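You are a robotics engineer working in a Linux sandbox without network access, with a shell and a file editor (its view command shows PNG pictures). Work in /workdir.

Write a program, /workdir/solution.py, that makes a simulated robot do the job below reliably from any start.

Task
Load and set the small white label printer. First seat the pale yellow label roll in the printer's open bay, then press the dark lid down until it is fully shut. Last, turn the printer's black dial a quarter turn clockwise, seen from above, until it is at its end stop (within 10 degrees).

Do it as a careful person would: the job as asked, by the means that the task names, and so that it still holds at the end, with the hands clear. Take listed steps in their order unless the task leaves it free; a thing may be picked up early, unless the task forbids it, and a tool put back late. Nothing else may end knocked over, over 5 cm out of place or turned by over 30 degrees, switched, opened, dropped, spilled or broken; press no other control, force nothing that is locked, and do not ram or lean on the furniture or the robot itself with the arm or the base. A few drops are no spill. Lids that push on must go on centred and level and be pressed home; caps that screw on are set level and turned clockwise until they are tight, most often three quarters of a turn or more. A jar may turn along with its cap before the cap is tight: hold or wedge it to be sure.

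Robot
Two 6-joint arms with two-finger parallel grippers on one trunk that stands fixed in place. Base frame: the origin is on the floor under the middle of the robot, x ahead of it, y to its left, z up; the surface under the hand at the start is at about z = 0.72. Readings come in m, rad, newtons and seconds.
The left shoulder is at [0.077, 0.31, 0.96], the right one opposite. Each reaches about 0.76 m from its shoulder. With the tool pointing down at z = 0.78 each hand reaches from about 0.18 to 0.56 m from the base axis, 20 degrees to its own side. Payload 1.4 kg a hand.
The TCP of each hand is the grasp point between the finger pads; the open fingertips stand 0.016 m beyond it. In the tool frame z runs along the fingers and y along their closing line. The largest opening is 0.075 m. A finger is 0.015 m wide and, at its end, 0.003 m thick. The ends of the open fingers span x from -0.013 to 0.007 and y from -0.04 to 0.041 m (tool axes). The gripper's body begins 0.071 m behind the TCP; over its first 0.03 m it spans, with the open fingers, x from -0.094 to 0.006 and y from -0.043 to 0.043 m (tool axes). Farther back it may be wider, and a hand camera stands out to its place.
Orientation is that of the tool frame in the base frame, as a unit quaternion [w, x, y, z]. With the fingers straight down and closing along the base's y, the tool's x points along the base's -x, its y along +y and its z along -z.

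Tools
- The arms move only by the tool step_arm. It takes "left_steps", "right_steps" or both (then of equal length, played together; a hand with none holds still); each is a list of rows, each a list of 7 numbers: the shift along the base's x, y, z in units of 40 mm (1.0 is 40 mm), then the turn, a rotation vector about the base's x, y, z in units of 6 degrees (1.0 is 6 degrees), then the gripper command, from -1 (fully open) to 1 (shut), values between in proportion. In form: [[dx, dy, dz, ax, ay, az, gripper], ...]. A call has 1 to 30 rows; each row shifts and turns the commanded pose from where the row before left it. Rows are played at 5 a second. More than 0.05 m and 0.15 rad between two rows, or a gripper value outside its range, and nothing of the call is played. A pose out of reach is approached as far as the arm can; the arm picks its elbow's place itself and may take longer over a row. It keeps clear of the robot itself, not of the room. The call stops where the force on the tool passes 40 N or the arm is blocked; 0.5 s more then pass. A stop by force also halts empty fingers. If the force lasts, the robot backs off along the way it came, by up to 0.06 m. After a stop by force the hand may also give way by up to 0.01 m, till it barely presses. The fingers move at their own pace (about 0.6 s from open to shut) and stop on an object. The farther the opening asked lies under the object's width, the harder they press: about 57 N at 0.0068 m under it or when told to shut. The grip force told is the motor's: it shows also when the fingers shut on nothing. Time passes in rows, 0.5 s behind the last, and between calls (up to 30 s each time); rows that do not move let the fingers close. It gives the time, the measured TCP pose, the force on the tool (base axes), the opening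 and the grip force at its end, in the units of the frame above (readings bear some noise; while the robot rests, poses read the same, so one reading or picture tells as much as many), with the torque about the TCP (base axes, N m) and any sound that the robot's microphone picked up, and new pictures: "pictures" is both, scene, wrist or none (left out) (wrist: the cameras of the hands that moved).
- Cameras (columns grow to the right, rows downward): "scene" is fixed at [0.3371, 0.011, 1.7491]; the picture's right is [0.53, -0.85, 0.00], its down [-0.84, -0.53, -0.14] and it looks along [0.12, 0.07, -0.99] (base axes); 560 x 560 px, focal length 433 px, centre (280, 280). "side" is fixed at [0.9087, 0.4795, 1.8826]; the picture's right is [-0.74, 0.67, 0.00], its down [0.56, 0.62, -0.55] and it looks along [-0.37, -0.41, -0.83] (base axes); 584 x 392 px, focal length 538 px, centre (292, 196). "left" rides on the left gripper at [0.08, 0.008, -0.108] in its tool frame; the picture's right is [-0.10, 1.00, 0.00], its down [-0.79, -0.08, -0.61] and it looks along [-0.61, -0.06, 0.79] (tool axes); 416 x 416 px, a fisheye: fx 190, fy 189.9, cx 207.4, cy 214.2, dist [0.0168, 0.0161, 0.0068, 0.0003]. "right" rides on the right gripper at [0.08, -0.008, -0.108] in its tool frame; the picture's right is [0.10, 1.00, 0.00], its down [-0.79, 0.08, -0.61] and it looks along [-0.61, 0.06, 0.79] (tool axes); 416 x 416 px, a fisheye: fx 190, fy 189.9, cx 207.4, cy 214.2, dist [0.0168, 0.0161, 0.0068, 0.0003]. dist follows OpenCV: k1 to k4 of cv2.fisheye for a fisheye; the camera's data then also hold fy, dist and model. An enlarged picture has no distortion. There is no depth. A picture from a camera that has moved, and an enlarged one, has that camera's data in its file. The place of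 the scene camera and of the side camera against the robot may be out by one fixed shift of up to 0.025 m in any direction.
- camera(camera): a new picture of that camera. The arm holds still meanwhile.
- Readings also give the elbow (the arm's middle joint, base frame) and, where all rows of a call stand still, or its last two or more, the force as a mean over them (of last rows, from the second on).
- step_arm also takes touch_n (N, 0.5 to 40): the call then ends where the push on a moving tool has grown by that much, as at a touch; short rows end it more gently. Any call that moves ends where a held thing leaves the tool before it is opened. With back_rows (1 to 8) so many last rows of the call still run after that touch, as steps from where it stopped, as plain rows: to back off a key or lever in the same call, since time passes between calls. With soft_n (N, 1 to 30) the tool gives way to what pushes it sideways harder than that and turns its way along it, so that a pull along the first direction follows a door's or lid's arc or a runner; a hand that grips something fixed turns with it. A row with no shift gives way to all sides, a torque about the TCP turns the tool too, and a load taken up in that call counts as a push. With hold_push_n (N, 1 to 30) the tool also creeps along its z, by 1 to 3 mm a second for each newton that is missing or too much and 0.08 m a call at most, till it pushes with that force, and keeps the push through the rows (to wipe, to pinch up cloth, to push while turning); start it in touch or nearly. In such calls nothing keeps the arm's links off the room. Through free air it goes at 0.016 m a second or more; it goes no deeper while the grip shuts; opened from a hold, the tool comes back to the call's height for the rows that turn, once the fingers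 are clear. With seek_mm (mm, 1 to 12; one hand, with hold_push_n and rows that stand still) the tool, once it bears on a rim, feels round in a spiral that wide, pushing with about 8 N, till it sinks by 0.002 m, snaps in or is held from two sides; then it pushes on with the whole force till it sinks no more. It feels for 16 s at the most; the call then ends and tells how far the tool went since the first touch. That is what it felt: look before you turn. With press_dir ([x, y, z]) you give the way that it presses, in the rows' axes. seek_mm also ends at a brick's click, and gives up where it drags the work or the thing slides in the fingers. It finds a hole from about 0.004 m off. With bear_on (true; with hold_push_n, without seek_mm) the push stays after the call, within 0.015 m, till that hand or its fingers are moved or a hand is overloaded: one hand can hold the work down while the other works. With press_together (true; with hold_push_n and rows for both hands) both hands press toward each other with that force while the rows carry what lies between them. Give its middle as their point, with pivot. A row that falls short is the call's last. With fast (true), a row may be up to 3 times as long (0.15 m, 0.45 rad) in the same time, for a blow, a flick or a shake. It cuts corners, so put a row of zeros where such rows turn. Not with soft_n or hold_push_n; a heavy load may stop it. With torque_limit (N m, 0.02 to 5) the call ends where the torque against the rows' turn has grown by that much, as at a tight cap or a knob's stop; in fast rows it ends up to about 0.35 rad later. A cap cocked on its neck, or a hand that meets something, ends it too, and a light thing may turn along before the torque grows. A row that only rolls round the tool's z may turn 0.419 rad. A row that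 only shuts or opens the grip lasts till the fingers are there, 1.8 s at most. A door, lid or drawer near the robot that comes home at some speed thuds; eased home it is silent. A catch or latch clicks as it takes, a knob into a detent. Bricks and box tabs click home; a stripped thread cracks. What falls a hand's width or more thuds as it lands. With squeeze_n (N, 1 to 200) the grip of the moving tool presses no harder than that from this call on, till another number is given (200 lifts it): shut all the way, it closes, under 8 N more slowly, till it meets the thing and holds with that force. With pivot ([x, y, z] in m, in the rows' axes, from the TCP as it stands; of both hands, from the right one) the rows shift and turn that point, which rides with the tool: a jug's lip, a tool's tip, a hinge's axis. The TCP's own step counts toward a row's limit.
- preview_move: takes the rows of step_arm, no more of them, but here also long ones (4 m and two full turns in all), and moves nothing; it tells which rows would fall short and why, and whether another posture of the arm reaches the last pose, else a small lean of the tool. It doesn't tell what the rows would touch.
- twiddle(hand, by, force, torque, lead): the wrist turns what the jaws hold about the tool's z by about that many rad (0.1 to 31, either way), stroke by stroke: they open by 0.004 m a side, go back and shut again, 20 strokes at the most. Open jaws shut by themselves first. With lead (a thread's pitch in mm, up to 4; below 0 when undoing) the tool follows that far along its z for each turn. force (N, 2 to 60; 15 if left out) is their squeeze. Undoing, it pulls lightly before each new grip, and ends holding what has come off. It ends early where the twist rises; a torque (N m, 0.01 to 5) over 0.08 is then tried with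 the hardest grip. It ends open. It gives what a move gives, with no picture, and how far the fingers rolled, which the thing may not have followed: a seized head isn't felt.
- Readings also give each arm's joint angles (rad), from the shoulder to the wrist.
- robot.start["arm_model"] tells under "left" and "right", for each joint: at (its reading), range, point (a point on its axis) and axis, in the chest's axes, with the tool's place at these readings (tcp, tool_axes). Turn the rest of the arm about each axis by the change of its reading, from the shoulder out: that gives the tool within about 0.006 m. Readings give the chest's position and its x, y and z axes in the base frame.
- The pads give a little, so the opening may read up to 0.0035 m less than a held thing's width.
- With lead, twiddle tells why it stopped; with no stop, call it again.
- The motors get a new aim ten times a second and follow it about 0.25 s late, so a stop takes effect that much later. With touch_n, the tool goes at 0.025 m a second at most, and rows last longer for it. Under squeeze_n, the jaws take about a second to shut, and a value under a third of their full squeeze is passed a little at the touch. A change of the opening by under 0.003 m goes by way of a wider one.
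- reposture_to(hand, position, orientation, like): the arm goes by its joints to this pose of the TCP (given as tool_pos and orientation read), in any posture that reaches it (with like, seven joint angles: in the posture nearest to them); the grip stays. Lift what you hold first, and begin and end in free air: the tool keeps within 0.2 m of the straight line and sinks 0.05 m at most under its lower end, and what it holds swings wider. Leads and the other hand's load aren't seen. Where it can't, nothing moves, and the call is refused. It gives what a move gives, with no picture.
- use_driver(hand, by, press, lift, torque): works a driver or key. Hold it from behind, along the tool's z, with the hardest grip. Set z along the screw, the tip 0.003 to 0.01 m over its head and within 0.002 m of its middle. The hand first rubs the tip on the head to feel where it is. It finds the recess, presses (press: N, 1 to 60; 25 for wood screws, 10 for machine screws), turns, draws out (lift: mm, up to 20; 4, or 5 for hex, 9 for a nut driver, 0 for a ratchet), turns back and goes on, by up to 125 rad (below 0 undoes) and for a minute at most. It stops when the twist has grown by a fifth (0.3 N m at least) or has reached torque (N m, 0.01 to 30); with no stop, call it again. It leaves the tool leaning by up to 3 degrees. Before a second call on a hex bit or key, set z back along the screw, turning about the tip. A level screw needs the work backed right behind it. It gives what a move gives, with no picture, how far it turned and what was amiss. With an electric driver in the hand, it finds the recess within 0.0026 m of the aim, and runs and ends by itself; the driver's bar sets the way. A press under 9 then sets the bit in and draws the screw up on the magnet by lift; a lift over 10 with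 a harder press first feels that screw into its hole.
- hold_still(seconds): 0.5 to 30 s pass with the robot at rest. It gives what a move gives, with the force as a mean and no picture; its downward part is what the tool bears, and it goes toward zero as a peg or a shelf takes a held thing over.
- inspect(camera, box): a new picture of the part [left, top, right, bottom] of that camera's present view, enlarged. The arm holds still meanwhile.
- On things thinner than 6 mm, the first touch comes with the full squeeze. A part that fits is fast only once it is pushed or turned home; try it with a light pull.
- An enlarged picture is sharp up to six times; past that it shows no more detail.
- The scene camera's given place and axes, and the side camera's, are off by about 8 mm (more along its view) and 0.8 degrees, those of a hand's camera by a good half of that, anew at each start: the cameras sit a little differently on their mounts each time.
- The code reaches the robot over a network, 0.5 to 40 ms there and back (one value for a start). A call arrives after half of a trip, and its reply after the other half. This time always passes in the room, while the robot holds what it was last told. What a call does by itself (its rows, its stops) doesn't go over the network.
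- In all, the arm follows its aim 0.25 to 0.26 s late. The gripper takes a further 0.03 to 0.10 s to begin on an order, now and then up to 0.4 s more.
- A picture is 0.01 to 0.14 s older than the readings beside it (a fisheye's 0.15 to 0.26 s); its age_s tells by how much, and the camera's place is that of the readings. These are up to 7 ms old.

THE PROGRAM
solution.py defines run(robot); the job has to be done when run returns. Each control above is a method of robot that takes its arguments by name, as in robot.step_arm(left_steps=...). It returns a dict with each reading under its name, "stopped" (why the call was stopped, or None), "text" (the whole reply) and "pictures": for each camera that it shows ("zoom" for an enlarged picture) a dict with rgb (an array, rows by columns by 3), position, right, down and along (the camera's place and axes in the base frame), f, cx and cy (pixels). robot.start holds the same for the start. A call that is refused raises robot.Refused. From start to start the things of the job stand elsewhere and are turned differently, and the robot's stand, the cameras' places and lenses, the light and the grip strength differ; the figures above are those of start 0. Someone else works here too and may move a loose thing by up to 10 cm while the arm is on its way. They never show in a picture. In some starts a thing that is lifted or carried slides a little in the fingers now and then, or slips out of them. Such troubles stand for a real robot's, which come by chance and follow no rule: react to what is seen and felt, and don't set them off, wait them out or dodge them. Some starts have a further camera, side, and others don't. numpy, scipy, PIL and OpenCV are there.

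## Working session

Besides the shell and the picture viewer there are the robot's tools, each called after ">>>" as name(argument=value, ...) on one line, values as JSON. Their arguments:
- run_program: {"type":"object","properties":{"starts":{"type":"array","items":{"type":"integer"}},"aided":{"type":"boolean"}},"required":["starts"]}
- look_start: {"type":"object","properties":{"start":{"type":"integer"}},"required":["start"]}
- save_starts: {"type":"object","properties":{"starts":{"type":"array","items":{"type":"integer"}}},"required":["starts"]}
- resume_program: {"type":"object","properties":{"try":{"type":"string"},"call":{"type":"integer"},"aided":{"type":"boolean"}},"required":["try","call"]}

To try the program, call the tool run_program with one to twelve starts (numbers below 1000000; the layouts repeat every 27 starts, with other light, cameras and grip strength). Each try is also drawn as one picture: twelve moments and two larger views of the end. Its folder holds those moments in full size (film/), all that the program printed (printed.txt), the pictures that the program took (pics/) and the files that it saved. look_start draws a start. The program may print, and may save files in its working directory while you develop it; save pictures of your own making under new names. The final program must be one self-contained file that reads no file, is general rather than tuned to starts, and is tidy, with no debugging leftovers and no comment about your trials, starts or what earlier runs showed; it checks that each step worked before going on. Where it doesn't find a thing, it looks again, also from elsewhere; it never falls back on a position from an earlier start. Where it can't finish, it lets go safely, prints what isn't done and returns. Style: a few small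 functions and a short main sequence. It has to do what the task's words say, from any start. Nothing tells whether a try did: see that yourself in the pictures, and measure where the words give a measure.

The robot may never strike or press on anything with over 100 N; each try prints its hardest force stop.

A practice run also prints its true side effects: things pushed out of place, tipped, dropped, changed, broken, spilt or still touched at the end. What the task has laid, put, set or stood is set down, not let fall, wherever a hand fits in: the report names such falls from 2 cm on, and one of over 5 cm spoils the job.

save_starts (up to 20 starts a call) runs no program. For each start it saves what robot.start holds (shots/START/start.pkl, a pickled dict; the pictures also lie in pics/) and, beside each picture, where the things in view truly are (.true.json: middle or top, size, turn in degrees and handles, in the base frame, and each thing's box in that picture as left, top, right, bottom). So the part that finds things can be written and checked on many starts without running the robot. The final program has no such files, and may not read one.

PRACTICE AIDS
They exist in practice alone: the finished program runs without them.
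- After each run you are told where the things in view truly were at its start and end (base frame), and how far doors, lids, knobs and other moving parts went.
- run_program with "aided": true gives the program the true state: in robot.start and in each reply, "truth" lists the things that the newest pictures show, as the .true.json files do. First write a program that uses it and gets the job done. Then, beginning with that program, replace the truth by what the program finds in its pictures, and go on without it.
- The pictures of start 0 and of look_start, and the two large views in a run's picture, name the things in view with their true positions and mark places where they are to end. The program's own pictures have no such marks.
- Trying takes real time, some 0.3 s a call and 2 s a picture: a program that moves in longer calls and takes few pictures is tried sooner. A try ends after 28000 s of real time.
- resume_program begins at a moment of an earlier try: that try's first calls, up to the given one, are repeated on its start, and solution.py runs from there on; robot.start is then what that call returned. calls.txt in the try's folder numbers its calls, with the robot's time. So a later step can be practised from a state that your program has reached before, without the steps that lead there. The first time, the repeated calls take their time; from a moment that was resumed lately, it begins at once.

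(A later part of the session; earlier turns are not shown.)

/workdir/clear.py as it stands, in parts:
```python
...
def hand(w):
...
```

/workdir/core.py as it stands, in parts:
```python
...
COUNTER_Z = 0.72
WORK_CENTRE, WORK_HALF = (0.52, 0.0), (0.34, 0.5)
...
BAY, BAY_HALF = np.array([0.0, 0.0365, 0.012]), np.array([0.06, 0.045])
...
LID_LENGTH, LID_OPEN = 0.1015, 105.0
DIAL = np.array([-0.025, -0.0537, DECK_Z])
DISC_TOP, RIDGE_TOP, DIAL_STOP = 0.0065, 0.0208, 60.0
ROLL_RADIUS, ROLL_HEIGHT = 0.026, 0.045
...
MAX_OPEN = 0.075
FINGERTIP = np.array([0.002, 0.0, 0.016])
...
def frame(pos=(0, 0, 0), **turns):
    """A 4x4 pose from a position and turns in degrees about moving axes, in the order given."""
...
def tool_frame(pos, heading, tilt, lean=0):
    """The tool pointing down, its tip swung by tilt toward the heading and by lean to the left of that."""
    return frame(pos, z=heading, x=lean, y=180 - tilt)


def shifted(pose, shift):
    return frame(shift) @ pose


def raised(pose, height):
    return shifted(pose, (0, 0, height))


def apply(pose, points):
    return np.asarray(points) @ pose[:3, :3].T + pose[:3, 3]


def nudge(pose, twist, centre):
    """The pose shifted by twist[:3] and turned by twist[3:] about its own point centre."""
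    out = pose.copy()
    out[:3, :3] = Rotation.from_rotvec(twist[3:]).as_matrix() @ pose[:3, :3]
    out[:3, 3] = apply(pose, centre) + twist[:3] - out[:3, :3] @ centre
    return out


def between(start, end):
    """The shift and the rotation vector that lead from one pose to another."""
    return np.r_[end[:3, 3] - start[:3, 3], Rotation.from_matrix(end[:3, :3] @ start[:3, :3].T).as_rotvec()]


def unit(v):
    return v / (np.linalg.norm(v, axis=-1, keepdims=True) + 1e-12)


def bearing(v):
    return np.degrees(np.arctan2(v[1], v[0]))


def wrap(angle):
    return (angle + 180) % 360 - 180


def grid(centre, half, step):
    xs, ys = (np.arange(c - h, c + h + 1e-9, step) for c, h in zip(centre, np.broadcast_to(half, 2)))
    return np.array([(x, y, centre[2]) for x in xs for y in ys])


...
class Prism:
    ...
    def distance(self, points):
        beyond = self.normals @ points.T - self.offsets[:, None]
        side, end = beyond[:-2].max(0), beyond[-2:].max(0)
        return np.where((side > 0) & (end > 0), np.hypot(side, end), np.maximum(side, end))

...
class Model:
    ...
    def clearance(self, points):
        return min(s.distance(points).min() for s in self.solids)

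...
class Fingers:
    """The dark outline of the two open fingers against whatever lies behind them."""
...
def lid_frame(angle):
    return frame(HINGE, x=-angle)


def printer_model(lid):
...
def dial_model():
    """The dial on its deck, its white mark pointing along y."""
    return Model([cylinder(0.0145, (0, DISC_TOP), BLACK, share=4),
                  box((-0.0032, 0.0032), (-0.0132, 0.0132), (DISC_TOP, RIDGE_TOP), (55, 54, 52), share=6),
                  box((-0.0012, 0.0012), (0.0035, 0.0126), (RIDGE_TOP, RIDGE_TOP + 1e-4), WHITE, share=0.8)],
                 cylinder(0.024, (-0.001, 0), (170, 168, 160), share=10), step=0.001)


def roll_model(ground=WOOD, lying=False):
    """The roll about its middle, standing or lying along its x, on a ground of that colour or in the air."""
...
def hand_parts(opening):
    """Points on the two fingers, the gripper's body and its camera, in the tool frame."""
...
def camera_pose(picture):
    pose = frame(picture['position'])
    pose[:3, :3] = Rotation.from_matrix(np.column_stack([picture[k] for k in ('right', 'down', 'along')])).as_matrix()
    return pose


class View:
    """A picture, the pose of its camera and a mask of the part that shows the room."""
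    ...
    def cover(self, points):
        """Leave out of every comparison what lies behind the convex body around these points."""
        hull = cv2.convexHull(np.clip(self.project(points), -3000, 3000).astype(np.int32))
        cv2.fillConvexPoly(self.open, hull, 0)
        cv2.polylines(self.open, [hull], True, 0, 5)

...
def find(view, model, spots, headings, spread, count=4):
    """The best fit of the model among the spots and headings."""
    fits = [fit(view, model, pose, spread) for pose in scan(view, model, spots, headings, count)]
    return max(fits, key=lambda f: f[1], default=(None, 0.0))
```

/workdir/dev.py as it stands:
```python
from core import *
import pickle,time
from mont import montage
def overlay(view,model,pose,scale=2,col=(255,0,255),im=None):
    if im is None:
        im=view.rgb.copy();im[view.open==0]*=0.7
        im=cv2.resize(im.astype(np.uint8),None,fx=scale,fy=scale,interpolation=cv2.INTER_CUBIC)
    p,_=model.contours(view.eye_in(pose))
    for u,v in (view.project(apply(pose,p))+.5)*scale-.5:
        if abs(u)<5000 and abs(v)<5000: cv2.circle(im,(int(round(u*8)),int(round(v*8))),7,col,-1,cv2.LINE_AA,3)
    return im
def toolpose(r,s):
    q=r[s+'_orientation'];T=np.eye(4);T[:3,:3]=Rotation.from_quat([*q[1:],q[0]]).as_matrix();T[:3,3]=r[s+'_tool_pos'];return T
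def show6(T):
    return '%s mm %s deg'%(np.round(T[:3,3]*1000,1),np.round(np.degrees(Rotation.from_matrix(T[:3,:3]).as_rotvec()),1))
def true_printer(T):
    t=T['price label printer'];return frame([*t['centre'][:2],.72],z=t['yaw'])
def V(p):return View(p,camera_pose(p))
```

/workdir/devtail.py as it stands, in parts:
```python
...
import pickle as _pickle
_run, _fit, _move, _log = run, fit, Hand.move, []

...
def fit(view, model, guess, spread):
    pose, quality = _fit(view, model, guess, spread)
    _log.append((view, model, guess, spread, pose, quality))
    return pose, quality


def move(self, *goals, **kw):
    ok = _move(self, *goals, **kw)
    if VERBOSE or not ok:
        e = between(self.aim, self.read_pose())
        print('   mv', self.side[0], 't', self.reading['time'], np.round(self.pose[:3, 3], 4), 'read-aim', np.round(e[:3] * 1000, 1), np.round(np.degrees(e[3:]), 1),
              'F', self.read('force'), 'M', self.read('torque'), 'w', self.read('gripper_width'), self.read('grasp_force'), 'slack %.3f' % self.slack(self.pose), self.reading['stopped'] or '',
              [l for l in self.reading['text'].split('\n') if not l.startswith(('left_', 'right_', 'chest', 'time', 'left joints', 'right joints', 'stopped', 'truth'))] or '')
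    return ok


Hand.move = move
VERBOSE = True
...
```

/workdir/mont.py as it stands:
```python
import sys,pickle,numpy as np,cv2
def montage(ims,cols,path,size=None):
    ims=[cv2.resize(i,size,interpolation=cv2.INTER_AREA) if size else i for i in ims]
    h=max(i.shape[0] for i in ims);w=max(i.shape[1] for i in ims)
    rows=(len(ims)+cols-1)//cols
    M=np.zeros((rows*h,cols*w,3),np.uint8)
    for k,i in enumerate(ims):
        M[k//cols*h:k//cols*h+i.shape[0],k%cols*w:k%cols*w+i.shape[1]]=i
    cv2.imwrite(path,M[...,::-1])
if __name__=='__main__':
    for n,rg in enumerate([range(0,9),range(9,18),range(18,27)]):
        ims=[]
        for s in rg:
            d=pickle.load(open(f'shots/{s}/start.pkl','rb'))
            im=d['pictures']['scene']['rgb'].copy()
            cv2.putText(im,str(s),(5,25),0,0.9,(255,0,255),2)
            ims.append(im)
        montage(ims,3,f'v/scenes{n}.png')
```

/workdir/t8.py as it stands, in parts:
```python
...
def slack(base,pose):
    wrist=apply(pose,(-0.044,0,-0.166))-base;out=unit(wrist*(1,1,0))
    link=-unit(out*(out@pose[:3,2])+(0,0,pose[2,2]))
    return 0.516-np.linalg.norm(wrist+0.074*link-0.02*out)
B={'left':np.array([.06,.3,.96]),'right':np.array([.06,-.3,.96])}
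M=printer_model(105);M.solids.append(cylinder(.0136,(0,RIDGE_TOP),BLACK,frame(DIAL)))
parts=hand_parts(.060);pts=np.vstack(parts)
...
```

```bash
cd /workdir && export OMP_NUM_THREADS=1 OPENBLAS_NUM_THREADS=1 && cat > t9.py <<'E'
from dev import *
from t8b import *
P=frame((.546,-.05,.72),z=-135)
for bite in(.017,.012):
  for tilt in(32,36,40,44,48,52,56):
    for dy in(0,.008):
      L=tool_frame(BAY+(0,dy,.045-bite+.007/np.sin(np.radians(tilt))),90,tilt)
      r=[]
      for p in(parts[0],parts[2],parts[3]):
        d=[s.distance(np.vstack([apply(raised(L,h),p) for h in(0,.04)])).min() for s in M.solids]
        r.append('%.1f(%d)'%(min(d)*1e3,np.argmin(d)))
      print(bite,tilt,dy,r,'slack %.0f'%(1e3*slack(B['left'],P@L)))
E
head -8 t8.py > t8b.py; python t9.py
```

```text
0.017 32 0 ['10.8(3)', '24.5(9)', '40.9(10)'] slack -12
0.017 32 0.008 ['5.0(9)', '16.7(9)', '34.8(10)'] slack -20
0.017 36 0 ['9.2(3)', '25.4(1)', '37.4(0)'] slack 4
0.017 36 0.008 ['9.2(3)', '24.5(9)', '30.6(10)'] slack -4
0.017 40 0 ['7.8(3)', '21.1(1)', '29.2(0)'] slack 20
0.017 40 0.008 ['7.8(3)', '21.6(1)', '25.0(0)'] slack 12
0.017 44 0 ['6.0(1)', '16.9(1)', '22.8(0)'] slack 34
0.017 44 0.008 ['6.4(3)', '16.9(1)', '16.6(0)'] slack 27
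0.017 48 0 ['2.0(1)', '13.3(1)', '19.8(0)'] slack 48
0.017 48 0.008 ['5.1(3)', '12.5(1)', '11.8(0)'] slack 40
0.017 52 0 ['-0.3(1)', '10.8(1)', '19.5(0)'] slack 61
0.017 52 0.008 ['2.7(1)', '8.0(1)', '11.5(0)'] slack 53
0.017 56 0 ['-2.0(1)', '10.3(1)', '16.6(0)'] slack 73
0.017 56 0.008 ['-0.7(1)', '3.9(1)', '10.1(0)'] slack 65
0.012 32 0 ['13.3(3)', '25.7(9)', '44.0(10)'] slack -12
0.012 32 0.008 ['6.3(9)', '18.0(9)', '38.4(10)'] slack -20
0.012 36 0 ['11.8(3)', '30.4(1)', '40.0(10)'] slack 4
0.012 36 0.008 ['11.8(3)', '25.7(9)', '33.1(10)'] slack -4
0.012 40 0 ['10.2(3)', '26.1(1)', '33.3(0)'] slack 19
0.012 40 0.008 ['10.2(3)', '26.5(1)', '29.7(0)'] slack 12
0.012 44 0 ['8.4(3)', '21.9(1)', '25.8(0)'] slack 34
0.012 44 0.008 ['8.4(3)', '21.9(1)', '20.6(0)'] slack 26
0.012 48 0 ['5.7(1)', '18.0(1)', '20.8(0)'] slack 48
0.012 48 0.008 ['7.0(3)', '17.5(1)', '13.4(0)'] slack 40
0.012 52 0 ['2.4(1)', '14.9(1)', '19.5(0)'] slack 61
0.012 52 0.008 ['5.5(3)', '13.0(1)', '11.5(0)'] slack 53
0.012 56 0 ['-1.3(1)', '12.9(1)', '18.5(0)'] slack 73
0.012 56 0.008 ['2.8(1)', '8.7(1)', '10.5(0)'] slack 65
```

```bash
cd /workdir && ls runs/008_start0/film runs/008_start0/pics | head -120 | tr '\n' ' '
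```

```text
runs/008_start0/film: 00_0s.png 01_19s.png 02_33s.png 03_44s.png 04_54s.png 05_61s.png 06_72s.png 07_75s.png 08_78s.png 09_80s.png 10_84s.png 11_88s.png  runs/008_start0/pics: 000_left.json 000_left.png 000_right.json 000_right.png 000_scene.json 000_scene.png 000_side.json 000_side.png 003_left.json 003_left.png 007_left.json 007_left.png 010_left.json 010_left.png 013_left.json 013_left.png 018_left.json 018_left.png 019_scene.json 019_scene.png 025_left.json 025_left.png 032_left.json 032_left.png 033_scene.json 033_scene.png 042_left.json 042_left.png 043_scene.json 043_scene.png 045_left.json 045_left.png 046_scene.json 046_scene.png 049_left.json 049_left.png 052_scene.json 052_scene.png 054_right.json 054_right.png 057_right.json 057_right.png 060_right.json 060_right.png 062_scene.json 062_scene.png 063_right.json 063_right.png 065_scene.json 065_scene.png 066_right.json 066_right.png 068_scene.json 068_scene.png 069_right.json 069_right.png 071_scene.json 071_scene.png 072_right.json 072_right.png 074_scene.json 074_scene.png 075_right.json 075_right.png 077_scene.json 077_scene.png 078_right.json 078_right.png 080_scene.json 080_scene.png 081_right.json 081_right.png 083_scene.json 083_scene.png 084_right.json 084_right.png 086_scene.json 086_scene.png 087_right.json 087_right.png 089_scene.json 089_scene.png 090_right.json 090_right.png 092_scene.json 092_scene.png 093_right.json 093_right.png 095_scene.json 095_scene.png 097_scene.json 097_scene.png 
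```

```bash
cd /workdir && cat > hand.py <<'E'


# ---------------------------------------------------------------- the arms

WRIST, WRIST_LINK, SHOULDER_OUT, ARM_SPAN = (-0.044, 0, -0.166), 0.074, 0.02, 0.516
ROW_UNITS = np.repeat([0.04, np.radians(6)], 3)
MOST_LAG = np.array([0.02, 0.02, 0.045, 0.09, 0.09, 0.09])


class Hand:
    """One arm, its readings corrected by what its camera has seen."""

    def __init__(self, robot, side):
        self.robot, self.side, self.reading = robot, side, robot.start
        self.base = np.add(robot.start['chest position'], (*robot.start['arm_model'][side]['point'][0][:2], 0))
        self.offset, self.skew, self.lag = np.zeros(3), frame(), np.zeros(6)
        self.aim, self.opening = self.read_pose(), MAX_OPEN
        picture = robot.start['pictures'][side]
        fingers, _ = fit(View(picture, camera_pose(picture)), Fingers(self.width), self.aim, [0.004] * 6)
        self.mount = np.linalg.inv(fingers) @ camera_pose(picture)

    def read(self, name):
        return np.asarray(self.reading[f'{self.side}_{name}'])

    def read_pose(self):
        pose = frame(self.read('tool_pos'))
        pose[:3, :3] = Rotation.from_quat(np.roll(self.read('orientation'), -1)).as_matrix()
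        return pose

    @property
    def width(self):
        return float(self.read('gripper_width'))

    @property
    def pose(self):
        return shifted(self.read_pose(), self.offset) @ self.skew

    def correct(self, true):
        """Take this as the tool's true pose."""
        read = self.read_pose()
        self.offset = (true - read)[:3, 3]
        self.skew[:3, :3] = read[:3, :3].T @ true[:3, :3]

    def as_read(self, pose):
        return shifted(pose, -self.offset) @ self.skew.T

    def radial(self, point):
        return bearing(point - self.base)

    def slack(self, pose):
        """How much farther the arm could stretch with its tool at this pose."""
        pose = self.as_read(pose)
        wrist = apply(pose, WRIST) - self.base
        out = unit(wrist * (1, 1, 0))
        link = -unit(out * (out @ pose[:3, 2]) + (0, 0, pose[2, 2]))
        return ARM_SPAN - np.linalg.norm(wrist + WRIST_LINK * link - SHOULDER_OUT * out)

    def first_in_reach(self, poses, spare):
        """The first of the poses that leaves the arm so much to spare, or else the nearest."""
        return max(poses, key=lambda pose: min(self.slack(pose), spare))

    def reaching(self, point, heading, tilt, spare=0.03):
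        """The tool at the point, tilted as much more as the arm needs to get there."""
        return self.first_in_reach([tool_frame(point, heading, more) for more in np.arange(tilt, 65)], spare)

    def drive(self, aims, pace=0.03, rest=2, **options):
        """Lead the commanded pose through the aims in straight lines; False if the arm ended short."""
        rows, grip = [], 1 - 2 * self.opening / MAX_OPEN
        for aim in aims:
            step = between(self.aim, aim)
            count = int(max(np.linalg.norm(step[:3]) / pace, np.linalg.norm(step[3:]) / 0.1)) + 1
            rows += [[*(step / count / ROW_UNITS).tolist(), grip]] * count
            self.aim = aim
        rows += [[0] * 6 + [grip]] * rest
        for first in range(0, len(rows), 30):
            self.reading = self.robot.step_arm(**{f'{self.side}_steps': rows[first:first + 30]}, **options)
            if self.reading['stopped'] or 'out of reach' in self.reading['text']:
                self.aim, self.lag = self.read_pose(), np.zeros(6)
                return False
        return True

    def travel(self, *goals, **options):
        self.lag = np.zeros(6)
        return self.drive([self.as_read(goal) for goal in goals], **options)

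    def step(self, goal, **options):
        """A short move that allows for the lag found so far."""
        return self.drive([nudge(self.as_read(goal), self.lag, np.zeros(3))], **options)

    def settle(self, goal, within=0.002, tries=5):
        """Go to the pose, leading the soft joints by as much as they lag."""
        for _ in range(tries):
            self.step(goal)
            missing = between(self.pose, goal)
            if np.abs(missing * (1, 1, 1, 0.1, 0.1, 0.1)).max() < within:
                return True
            self.lag = np.clip(self.lag + 0.8 * missing, -MOST_LAG, MOST_LAG)
        return False

    def swing_up(self, height):
        """Rise by the shoulder alone, so that the friction of the other joints cannot bend the path."""
        arm = apply(self.aim, WRIST) - self.base
        turn = np.cross(arm, (0, 0, 1)) * height / np.sum(arm[:2] ** 2)
        shoulder = apply(np.linalg.inv(self.aim), self.base)
        return self.drive([nudge(self.aim, np.r_[0, 0, 0, turn], shoulder)], pace=0.015)

    def grip(self, opening, **options):
        self.opening = opening
        self.drive([], rest=6, **options)

    def view(self):
        """A new picture, less the part that the fingers hide."""
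        view = View(self.robot.camera(camera=self.side)['pictures'][self.side], self.pose @ self.mount)
        for finger in hand_parts(self.width)[:2]:
            view.cover(apply(self.pose, finger))
        return view
E
cat > exp1.py <<'E'


def survey(robot):
    picture = robot.start['pictures']['scene']
    view = View(picture, camera_pose(picture))
    printer, q1 = find(view, printer_model(LID_OPEN), grid((*WORK_CENTRE, COUNTER_Z), WORK_HALF, 0.016), range(0, 360, 20), [.01]*5+[.15], 3)
    roll, q2 = find(view, roll_model(), grid((*WORK_CENTRE, COUNTER_Z + ROLL_HEIGHT / 2), WORK_HALF, 0.006), [0], [.005]*3+[0]*3)
    return frame((*printer[:2, 3], COUNTER_Z), z=bearing(printer[:, 0])), frame((*roll[:2, 3], COUNTER_Z + ROLL_HEIGHT / 2))


def sight_printer(hand, printer, lid=LID_OPEN, spread=0.015, view=None):
    seen, quality = fit(view or hand.view(), printer_model(lid), printer, [spread] * 3 + [0.05] * 3)
    true = printer @ np.linalg.inv(seen) @ hand.pose
    slide = (hand.read_pose() - true)[:3, 3] * (1, 1, 0)
    hand.correct(shifted(true, slide))
    print('  printer', round(quality, 2), np.round(shifted(printer, slide)[:3, 3], 4), 'dz %.4f' % hand.offset[2], 'skew', np.round(np.degrees(Rotation.from_matrix(hand.skew[:3, :3]).as_rotvec()), 1))
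    return shifted(printer, slide)


def sight_roll(hand, roll, reach):
    view = hand.view()
    seen, q = find(view, roll_model(), grid(roll[:3, 3], reach, 0.005), [0], [0.008] * 3 + [0.02] * 2 + [0], 2)
    print('  roll', round(q, 2), np.round(seen[:3, 3], 4))
    return frame(seen[:3, 3])


def on_roll(roll, heading, tilt, bite=0.018):
    return tool_frame(roll + (0, 0, ROLL_HEIGHT / 2 - bite + 0.007 / np.sin(np.radians(tilt))), heading, tilt)


def seat_plan(hand, printer):
    model, points, best = printer_model(LID_OPEN), np.vstack(hand_parts(0.056)), (-1,)
    for tilt, turn, back in itertools.product(range(26, 56, 2), (-5, 0, 5), (0, 0.003, 0.006, 0.009)):
        local = on_roll(BAY + (0, back, ROLL_HEIGHT / 2), 90 + turn, tilt)
        room = min(model.clearance(np.vstack([apply(raised(local, h), points) for h in (0, 0.04)])), BAY_HALF[1] - ROLL_RADIUS - back, hand.slack(printer @ local) / 2)
        best = max(best, (room, tilt, turn, back))
    return best


def truth(robot, tag, cam='scene'):
    r = robot.camera(camera=cam)
    print('   TRUE', tag, [(t['name'][-5:], t['now']) if 'now' in t else (t['name'][-5:], t.get('centre'), t.get('yaw'), t.get('tilt')) for t in r.get('truth', [])
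          if t['name'] in ('label roll', 'price label printer', 'label roll lid', 'price dial')])


def dial_angle(hand, printer):
    view = hand.view()
    centre = apply(printer, DIAL)
    heading = bearing(printer[:, 0])
    seen, q = find(view, dial_model(), grid(centre, 0.003, 0.001), heading - np.arange(-65, 70, 5), [0.002] * 3 + [0, 0, 0.08], 1)
    angle = wrap(heading - bearing(seen[:, 0]))
    print('  dial q %.2f angle %.1f' % (q, angle), np.round((seen[:3, 3] - centre) * 1000, 1))
    return angle


def run(robot):
    left, right = Hand(robot, 'left'), Hand(robot, 'right')
    printer, roll = survey(robot)
    print(printer[:3, 3], roll[:3, 3])
    look = left.reaching(apply(printer, BAY + (0, -0.1, 0.16)), bearing(printer[:, 1]), 30, 0.05)
    left.travel(look)
    moved = printer
    printer = sight_printer(left, printer, spread=0.025)
    roll = shifted(roll, (printer - moved)[:3, 3])
    room, tilt, turn, back = seat_plan(left, printer)
    print('plan', room, tilt, turn, back)
    for height, reach in ((0.14, 0.11), (0.07, 0.11)):
        heading = left.radial(roll[:3, 3])
        left.travel(left.reaching(roll[:3, 3] + (0, 0, height), heading, tilt))
        roll = sight_roll(left, roll, reach)
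    left.settle(on_roll(roll[:3, 3], heading, tilt))
    roll = sight_roll(left, roll, 0.01)
    left.grip(0)
    if left.width < 0.04:
        return
    held = np.linalg.inv(left.pose) @ roll
    left.swing_up(0.05)
    seat = on_roll(BAY + (0, back, ROLL_HEIGHT / 2), 90 + turn, tilt)
    ok = left.travel(raised(on_roll(roll[:3, 3], heading, tilt), 0.13), printer @ shifted(seat, (0, -0.05, 0.115)))
    view = left.view()
    truth(robot, 'held')
    if not ok or left.width < 0.04:
        left.travel(tool_frame((0.25, 0.33, 1.02), 0, 0))
        truth(robot, 'lost')
        return
    seen, q = fit(view, roll_model(None), left.pose @ held, [0.004] * 3 + [0.05] * 2 + [0])
    print('held', q, np.round(held[:3, 3], 4), np.round((np.linalg.inv(left.pose) @ seen)[:3, 3], 4), np.round(held[:3, 2], 2), np.round((np.linalg.inv(left.pose) @ seen)[:3, 2], 2))
    held = np.linalg.inv(left.pose) @ seen
    view.cover(apply(seen, np.vstack([roll_model().solids[0].foot, roll_model().solids[0].top])))
    printer = sight_printer(left, printer, view=view)
    seat = shifted(seat, BAY + (0, back, ROLL_HEIGHT / 2) - apply(seat, held[:3, 3]))
    for height in (0.095, 0.045, 0.012):
        left.settle(printer @ raised(seat, height), 0.003)
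    truth(robot, 'low')
    for k in range(1, -3, -1):
        left.step(printer @ raised(seat, 0.004 * k))
    truth(robot, 'down')
    left.grip(0.058)
    left.swing_up(0.08)
    truth(robot, 'out')
    left.travel(look, tool_frame((0.25, 0.33, 1.02), 0, 0))
    truth(robot, 'seated')
    # lid
    heading = bearing(printer[:, 1]) + 75
    right.opening = 0
    right.travel(right.reaching(apply(printer, (0.1, 0.06, 0.22)), heading, 25, 0.05))
    printer = sight_printer(right, printer)
    def on_lid(angle, off=0.0):
        return apply(printer @ lid_frame(angle), (0.04, -0.08, 0.0025 + off))
    def at(point):
        pose = right.reaching(point + (0, 0, 0.014), heading, 25)
        return shifted(pose, point - apply(pose, FINGERTIP))
    right.travel(at(on_lid(105, 0.03) + (0, 0, 0.07)))
    right.settle(at(on_lid(105, 0.03)), 0.004)
    right.travel(*[at(on_lid(angle, 0.002)) for angle in (105, 90, 75, 60, 45, 30, 15)], pace=0.01)
    right.settle(at(on_lid(0, 0.01)), 0.004)
    right.step(at(on_lid(0, -0.012)), pace=0.006)
    right.swing_up(0.07)
    right.travel(tool_frame((0.25, -0.33, 1.02), 0, 0))
    truth(robot, 'shut')
    # dial
    def on_dial(angle, height=0.0):
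        tip = apply(printer, DIAL + (0, 0, DISC_TOP + 0.003 + height))
        poses = [tool_frame(tip, bearing(printer[:, 1]) - angle, tilt, lean) for lean in sorted(range(-30, 31), key=abs)]
        return left.first_in_reach([shifted(pose, tip - apply(pose, FINGERTIP)) for pose in poses], 0.025)
    tilt = 25
    left.opening = 0.036
    left.travel(left.reaching(apply(printer, DIAL + (0, 0, 0.1)), bearing(printer[:, 1]) + 30, 25, 0.04))
    printer = sight_printer(left, printer, 0)
    angle = dial_angle(left, printer)
    tilt = next(t for t in range(20, 60) if left.slack(tool_frame(apply(printer, DIAL + (0, 0, 0.03)), bearing(printer[:, 1]) - angle, t)) > 0.03)
    print('dial tilt', tilt)
    left.settle(on_dial(angle, 0.03), 0.004)
    printer = sight_printer(left, printer, 0)
    angle = dial_angle(left, printer)
    left.settle(on_dial(angle))
    left.view()
    left.grip(0, squeeze_n=10)
    truth(robot, 'gripped', 'left')
    for a in np.linspace(angle, DIAL_STOP + 4, 9)[1:]:
        left.step(on_dial(a))
        print('   at', round(a), np.round(between(left.pose, on_dial(a)) * (1000, 1000, 1000, 57, 57, 57), 1))
        truth(robot, 'turn', 'left')
    left.grip(0.03)
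    left.swing_up(0.06)
    truth(robot, 'off', 'left')
    printer = sight_printer(left, printer, 0)
    angle = dial_angle(left, printer)
    left.travel(raised(left.pose, 0.06), tool_frame((0.25, 0.33, 1.02), 0, 0))
    truth(robot, 'end')
E
python - <<'E'
s=open('/workdir/devtail.py').read()
s=s.replace("Hand.move, []","Hand.drive, []").replace("def move(self, *goals, **kw):\n    ok = _move(self, *goals, **kw)","def move(self, goals, **kw):\n    ok = _move(self, goals, **kw)").replace("Hand.move = move","Hand.drive = move")
s=s.replace("e = between(self.aim, self.read_pose())","e = between(self.aim, self.read_pose()) + self.lag").replace("'read-aim'","'err'").replace("'F', self.read","'lag', np.round(self.lag * (1000, 1000, 1000, 57, 57, 57)).astype(int), 'F', self.read")
open('/workdir/devtail.py','w').write(s)
E
cat core.py hand.py exp1.py devtail.py > solution.py && python -c "import solution"
```

```text
(no output)
```

>>> run_program(starts=[0,4], aided=true)

```text
start 0: the program ran to its end; ended at 112 s after 78 calls; force stops 0; side effects: none; picture: runs/009_start0/film.png
truly, at the start (base frame, m): label roll middle [0.571, 0.151, 0.742], turned 135.0 degrees; label roll bay top [0.571, -0.076, 0.732], turned -135.0 degrees; label roll lid middle [0.616, -0.121, 0.855], turned to 105.0 degrees (shut 0.0, open 105.0); price dial middle [0.525, 0.005, 0.777], turned to -30.0 degrees (shut -60.0, open 60.0); parcel middle [0.453, -0.269, 0.755], turned -138.0 degrees; print key middle [0.479, -0.037, 0.777], slid to -0.0 (shut 0.0, open 0.002); marker pen middle [0.323, -0.358, 0.729], turned -60.0 degrees; price label printer middle [0.546, -0.05, 0.759], turned -135.0 degrees; pen pot middle [0.405, -0.444, 0.769], turned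 -135.0 degrees; price label printer plug middle [0.629, -0.191, 0.741], turned -135.0 degrees; empty tape core middle [0.545, -0.403, 0.73], turned -135.0 degrees
truly, at the end (base frame, m): label roll middle [0.579, -0.085, 0.754], turned 107.0 degrees; label roll bay top [0.571, -0.076, 0.732], turned -135.0 degrees; label roll lid middle [0.569, -0.073, 0.801], turned to -0.0 degrees (shut 0.0, open 105.0); price dial middle [0.526, 0.005, 0.777], turned to 56.0 degrees (shut -60.0, open 60.0); marker pen middle [0.323, -0.358, 0.729], turned -60.0 degrees; pen pot middle [0.405, -0.444, 0.769], turned -135.0 degrees; parcel middle [0.453, -0.269, 0.755], turned -138.0 degrees; empty tape core middle [0.545, -0.403, 0.73], turned -135.0 degrees; embossing lever middle [0.557, -0.542, 0.797], turned to -30.0 degrees (shut -30.0, open 0.0); till zero key middle [0.32, -0.716, 0.823], slid to -0.0 (shut 0.0, open 0.002); print key middle [0.479, -0.037, 0.777], slid to -0.0 (shut 0.0, open 0.002)
truly, parts that move: label roll lid turns from 0 (shut) to 105 (open) degrees: 105 at the start, -0 to 105 on the way, -0 at the end; price dial turns from -60 (shut) to 60 (open) degrees: -30 at the start, -30 to 56 on the way, 56 at the end; print key slides from 0 (shut) to 2 (open) mm: -0 at the start, -0 to -0 on the way, -0 at the end; sealer arm turns from -18 (shut) to 0 (open) degrees: -18 at the start, -18 to -18 on the way, -18 at the end; embossing lever turns from -30 (shut) to 0 (open) degrees: -30 at the start, -30 to -30 on the way, -30 at the end; till zero key slides from 0 (shut) to 2 (open) mm: -0 at the start, -0 to -0 on the way, -0 at the end
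lag [-1  1 -8  0  1  0] F [-7.8  3.3  1.1] M [ 0.03 -0.08  0.07] w 0.0279 10.0 slack 0.038  
   at 18 [ 2.   1.1  0.5  0.5 -0.8 -0.6]
   TRUE turn [(' roll', [0.578, -0.085, 0.754], 107.0, 0), ('l lid', -0.0), (' dial', 15.8), ('inter', [0.546, -0.05, 0.759], -135.0, 0)]
   mv l t 96.1 [0.5251 0.0143 0.7937] err [-2.6 -0.8 -0.5] [-0.5  0.8  0.6] lag [-1  1 -8  0  1  0] F [-6.2  3.4  0.9] M [ 0.01 -0.03  0.08] w 0.0279 10.0 slack 0.031  
   at 29 [ 2.6  0.8  0.5  0.5 -0.8 -0.5]
   TRUE turn [(' roll', [0.578, -0.085, 0.754], 107.0, 0), ('l lid', -0.0), (' dial', 27.3), ('inter', [0.546, -0.05, 0.759], -135.0, 0)]
   mv l t 97.6 [0.525  0.0148 0.7938] err [-3.3 -0.5 -0.3] [-0.6  1.   0.5] lag [-1  1 -8  0  1  0] F [-5.4  2.9  1.1] M [-0.08 -0.04  0.06] w 0.028 10.3 slack 0.029  
   at 41 [ 3.3  0.5  0.3  0.6 -1.  -0.5]
   TRUE turn [(' roll', [0.578, -0.085, 0.754], 107.0, 0), ('l lid', -0.0), (' dial', 38.5), ('inter', [0.546, -0.05, 0.759], -135.0, 0)]
   mv l t 99.2 [0.525  0.0155 0.7943] err [-3.9  0.1  0.2] [-0.3  1.3  0.3] lag [-1  1 -8  0  1  0] F [-4.   1.1  2.2] M [0.04 0.04 0.02] w 0.0279 10.2 slack 0.026  
   at 52 [ 3.9 -0.1 -0.2  0.3 -1.3 -0.3]
   TRUE turn [(' roll', [0.578, -0.085, 0.754], 107.0, 0), ('l lid', -0.0), (' dial', 49.9), ('inter', [0.546, -0.05, 0.759], -135.0, 0)]
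   mv l t 100.7 [0.5245 0.0154 0.7947] err [-4.7 -0.2  0.7] [-0.3  1.7  0.9] lag [-1  1 -8  0  1  0] F [ 3.8 -2.1  2.6] M [ 0.04 -0.03  0.08] w 0.0281 10.6 slack 0.027  
   at 64 [ 4.7  0.2 -0.7  0.3 -1.7 -0.9]
   TRUE turn [(' roll', [0.578, -0.085, 0.754], 107.0, 0), ('l lid', -0.0), (' dial', 55.7), ('inter', [0.546, -0.05, 0.759], -135.0, 0)]
   mv l t 102.5 [0.5254 0.015  0.7948] err [-3.8 -0.6  0.8] [-0.5  1.5  0.4] lag [-1  1 -8  0  1  0] F [-3.4  1.5  2. ] M [0.04 0.   0.05] w 0.0303 0.3 slack 0.027  
   mv l t 104.4 [0.5399 0.0085 0.8412] err [ -4.6   1.2 -16.8] [0.1 2.3 0.1] lag [-1  1 -8  0  1  0] F [ 2.7 -2.8 -0.7] M [-0.01  0.02  0.05] w 0.0303 0.2 slack 0.026  
   TRUE off [(' roll', [0.579, -0.085, 0.754], 107.0, 0), ('l lid', -0.0), (' dial', 56.0), ('inter', [0.546, -0.05, 0.759], -135.0, 0)]
  printer 0.64 [ 0.5471 -0.0441  0.72  ] dz 0.0068 skew [-1.7 -1.   5. ]
  dial q 0.47 angle 60.6 [-0.2 -2.4 -2. ]
   mv l t 111.6 [0.2529 0.3291 1.0203] err [ 2.9 -0.9  0.3] [-0.1 -0.5 -0.1] lag [0 0 0 0 0 0] F [2.6 0.4 1.5] M [-0.01 -0.02 -0.02] w 0.0303 0.0 slack 0.148  
   TRUE end [(' roll', [0.579, -0.085, 0.754], 107.0, 0), ('l lid', -0.0), (' dial', 56.0)]

start 4: the program ran to its end; ended at 116 s after 79 calls; force stops 0; side effects: none; picture: runs/009_start4/film.png
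truly, at the start (base frame, m): label roll middle [0.567, 0.134, 0.742], turned 117.0 degrees; label roll bay top [0.571, -0.147, 0.732], turned -135.0 degrees; label roll lid middle [0.616, -0.191, 0.855], turned to 105.0 degrees (shut 0.0, open 105.0); price dial middle [0.525, -0.066, 0.777], turned to -30.0 degrees (shut -60.0, open 60.0); print key middle [0.479, -0.108, 0.777], slid to -0.0 (shut 0.0, open 0.002); parcel middle [0.453, -0.339, 0.755], turned -138.0 degrees; price label printer middle [0.546, -0.121, 0.759], turned -135.0 degrees; marker pen middle [0.323, -0.429, 0.729], turned -60.0 degrees; price label printer cord middle [0.61, -0.215, 0.751]; pen pot middle [0.405, -0.515, 0.769], turned -135.0 degrees; price label printer plug middle [0.629, -0.261, 0.741], turned -135.0 degrees
truly, at the end (base frame, m): label roll middle [0.574, -0.153, 0.754], turned 89.0 degrees; label roll lid middle [0.568, -0.145, 0.801], turned to -0.0 degrees (shut 0.0, open 105.0); price dial middle [0.526, -0.066, 0.777], turned to 59.8 degrees (shut -60.0, open 60.0); marker pen middle [0.323, -0.429, 0.729], turned -60.0 degrees; parcel middle [0.453, -0.339, 0.755], turned -138.0 degrees; pen pot middle [0.405, -0.515, 0.769], turned -135.0 degrees; print key middle [0.479, -0.108, 0.777], slid to -0.0 (shut 0.0, open 0.002); empty tape core middle [0.545, -0.474, 0.73], turned -135.0 degrees; price label printer middle [0.545, -0.122, 0.759], turned -135.0 degrees
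truly, parts that move: label roll lid turns from 0 (shut) to 105 (open) degrees: 105 at the start, -0 to 105 on the way, -0 at the end; price dial turns from -60 (shut) to 60 (open) degrees: -30 at the start, -30 to 60 on the way, 59.8 at the end; print key slides from 0 (shut) to 2 (open) mm: -0 at the start, -0 to -0 on the way, -0 at the end; spray bottle trigger turns from 0 (shut) to 20 (open) degrees: -0 at the start, -0 to -0 on the way, -0 at the end; sealer arm turns from -18 (shut) to 0 (open) degrees: -18 at the start, -18 to -18 on the way, -18 at the end
05] w 0.0069 35.4 slack 0.026  
   at 20 [-2.8  1.5 -3.6  0.5  0.5 -0.5]
   TRUE turn [(' roll', [0.575, -0.152, 0.754], 90.0, 0), ('l lid', -0.0), (' dial', 18.3), ('inter', [0.546, -0.121, 0.759], -135.0, 0)]
   mv l t 100.3 [ 0.5211 -0.0719  0.7974] err [ 2.2 -2.3  3.7] [-1.2  0.1  0.6] lag [-1  2 -5  1  0  0] F [-5.7  3.   0.6] M [0.02 0.32 0.08] w 0.0069 36.1 slack 0.026  
   at 31 [-2.2  2.3 -3.7  1.2 -0.1 -0.6]
   TRUE turn [(' roll', [0.575, -0.152, 0.754], 90.0, 0), ('l lid', -0.0), (' dial', 29.4), ('inter', [0.546, -0.121, 0.759], -135.0, 0)]
   mv l t 101.9 [ 0.521  -0.0728  0.7978] err [ 2.  -3.7  4.2] [-1.5  0.4  0.9] lag [-1  2 -5  1  0  0] F [ 1.3 -0.6  2.7] M [0.02 0.46 0.06] w 0.0075 38.2 slack 0.026  
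   at 42 [-2.   3.7 -4.2  1.5 -0.4 -0.9]
   TRUE turn [(' roll', [0.575, -0.152, 0.754], 90.0, 0), ('l lid', -0.0), (' dial', 40.8), ('inter', [0.546, -0.121, 0.759], -135.0, 0)]
   mv l t 103.5 [ 0.522  -0.0714  0.798 ] err [ 2.5 -2.9  4.6] [-1.3  0.3  1. ] lag [-1  2 -5  1  0  0] F [ 0.6 -0.2  1.7] M [0.14 0.51 0.09] w 0.0078 40.7 slack 0.025  
   at 53 [-2.5  2.9 -4.6  1.3 -0.3 -0.9]
   TRUE turn [(' roll', [0.576, -0.151, 0.755], 90.0, 0), ('l lid', -0.0), (' dial', 52.7), ('inter', [0.546, -0.12, 0.759], -134.0, 0)]
   mv l t 105.1 [ 0.5226 -0.0711  0.799 ] err [ 2.7 -3.3  5.9] [-1.5  0.9  2.5] lag [-1  2 -5  1  0  0] F [ 1.4 -2.2  1.9] M [0.19 0.62 0.5 ] w 0.0082 42.5 slack 0.025  
   at 64 [-2.7  3.3 -5.9  1.5 -0.9 -2.5]
   TRUE turn [(' roll', [0.575, -0.153, 0.755], 89.0, 0), ('l lid', -0.0), (' dial', 60.0), ('inter', [0.545, -0.122, 0.76], -135.0, 0)]
   mv l t 107.1 [ 0.5289 -0.0746  0.802 ] err [ 9.  -6.8  8.9] [-2.1 -1.9 -0. ] lag [-1  2 -5  1  0  0] F [-0.1 -0.8  2.1] M [-0.01  0.01  0.06] w 0.03 0.0 slack 0.025  
   mv l t 109.1 [ 0.5292 -0.0733  0.8424] err [ -2.9   2.8 -17.3] [ 0.7  1.3 -0.4] lag [-1  2 -5  1  0  0] F [ 7.1 -4.4 -1.2] M [0.   0.04 0.  ] w 0.0301 0.0 slack 0.026  
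   TRUE off [(' roll', [0.574, -0.153, 0.754], 89.0, 0), ('l lid', -0.0), (' dial', 59.8), ('inter', [0.545, -0.122, 0.759], -135.0, 0)]
  printer 0.58 [ 0.5441 -0.1321  0.72  ] dz -0.0122 skew [ 2.9  6.8 -3.1]
  dial q 0.50 angle 59.6 [-0.1 -0.5 -1.9]
   mv l t 116.1 [0.2496 0.3287 1.0169] err [-0.4 -1.3 -3.1] [-0.2  0.2 -0.4] lag [0 0 0 0 0 0] F [-1.2 -1.2 -1.1] M [-0.01 -0.01 -0.04] w 0.0301 0.2 slack 0.153  
   TRUE end [(' roll', [0.574, -0.153, 0.754], 89.0, 0), ('l lid', -0.0), (' dial', 59.8), ('inter', [0.545, -0.122, 0.759], -135.0, 0)]
```

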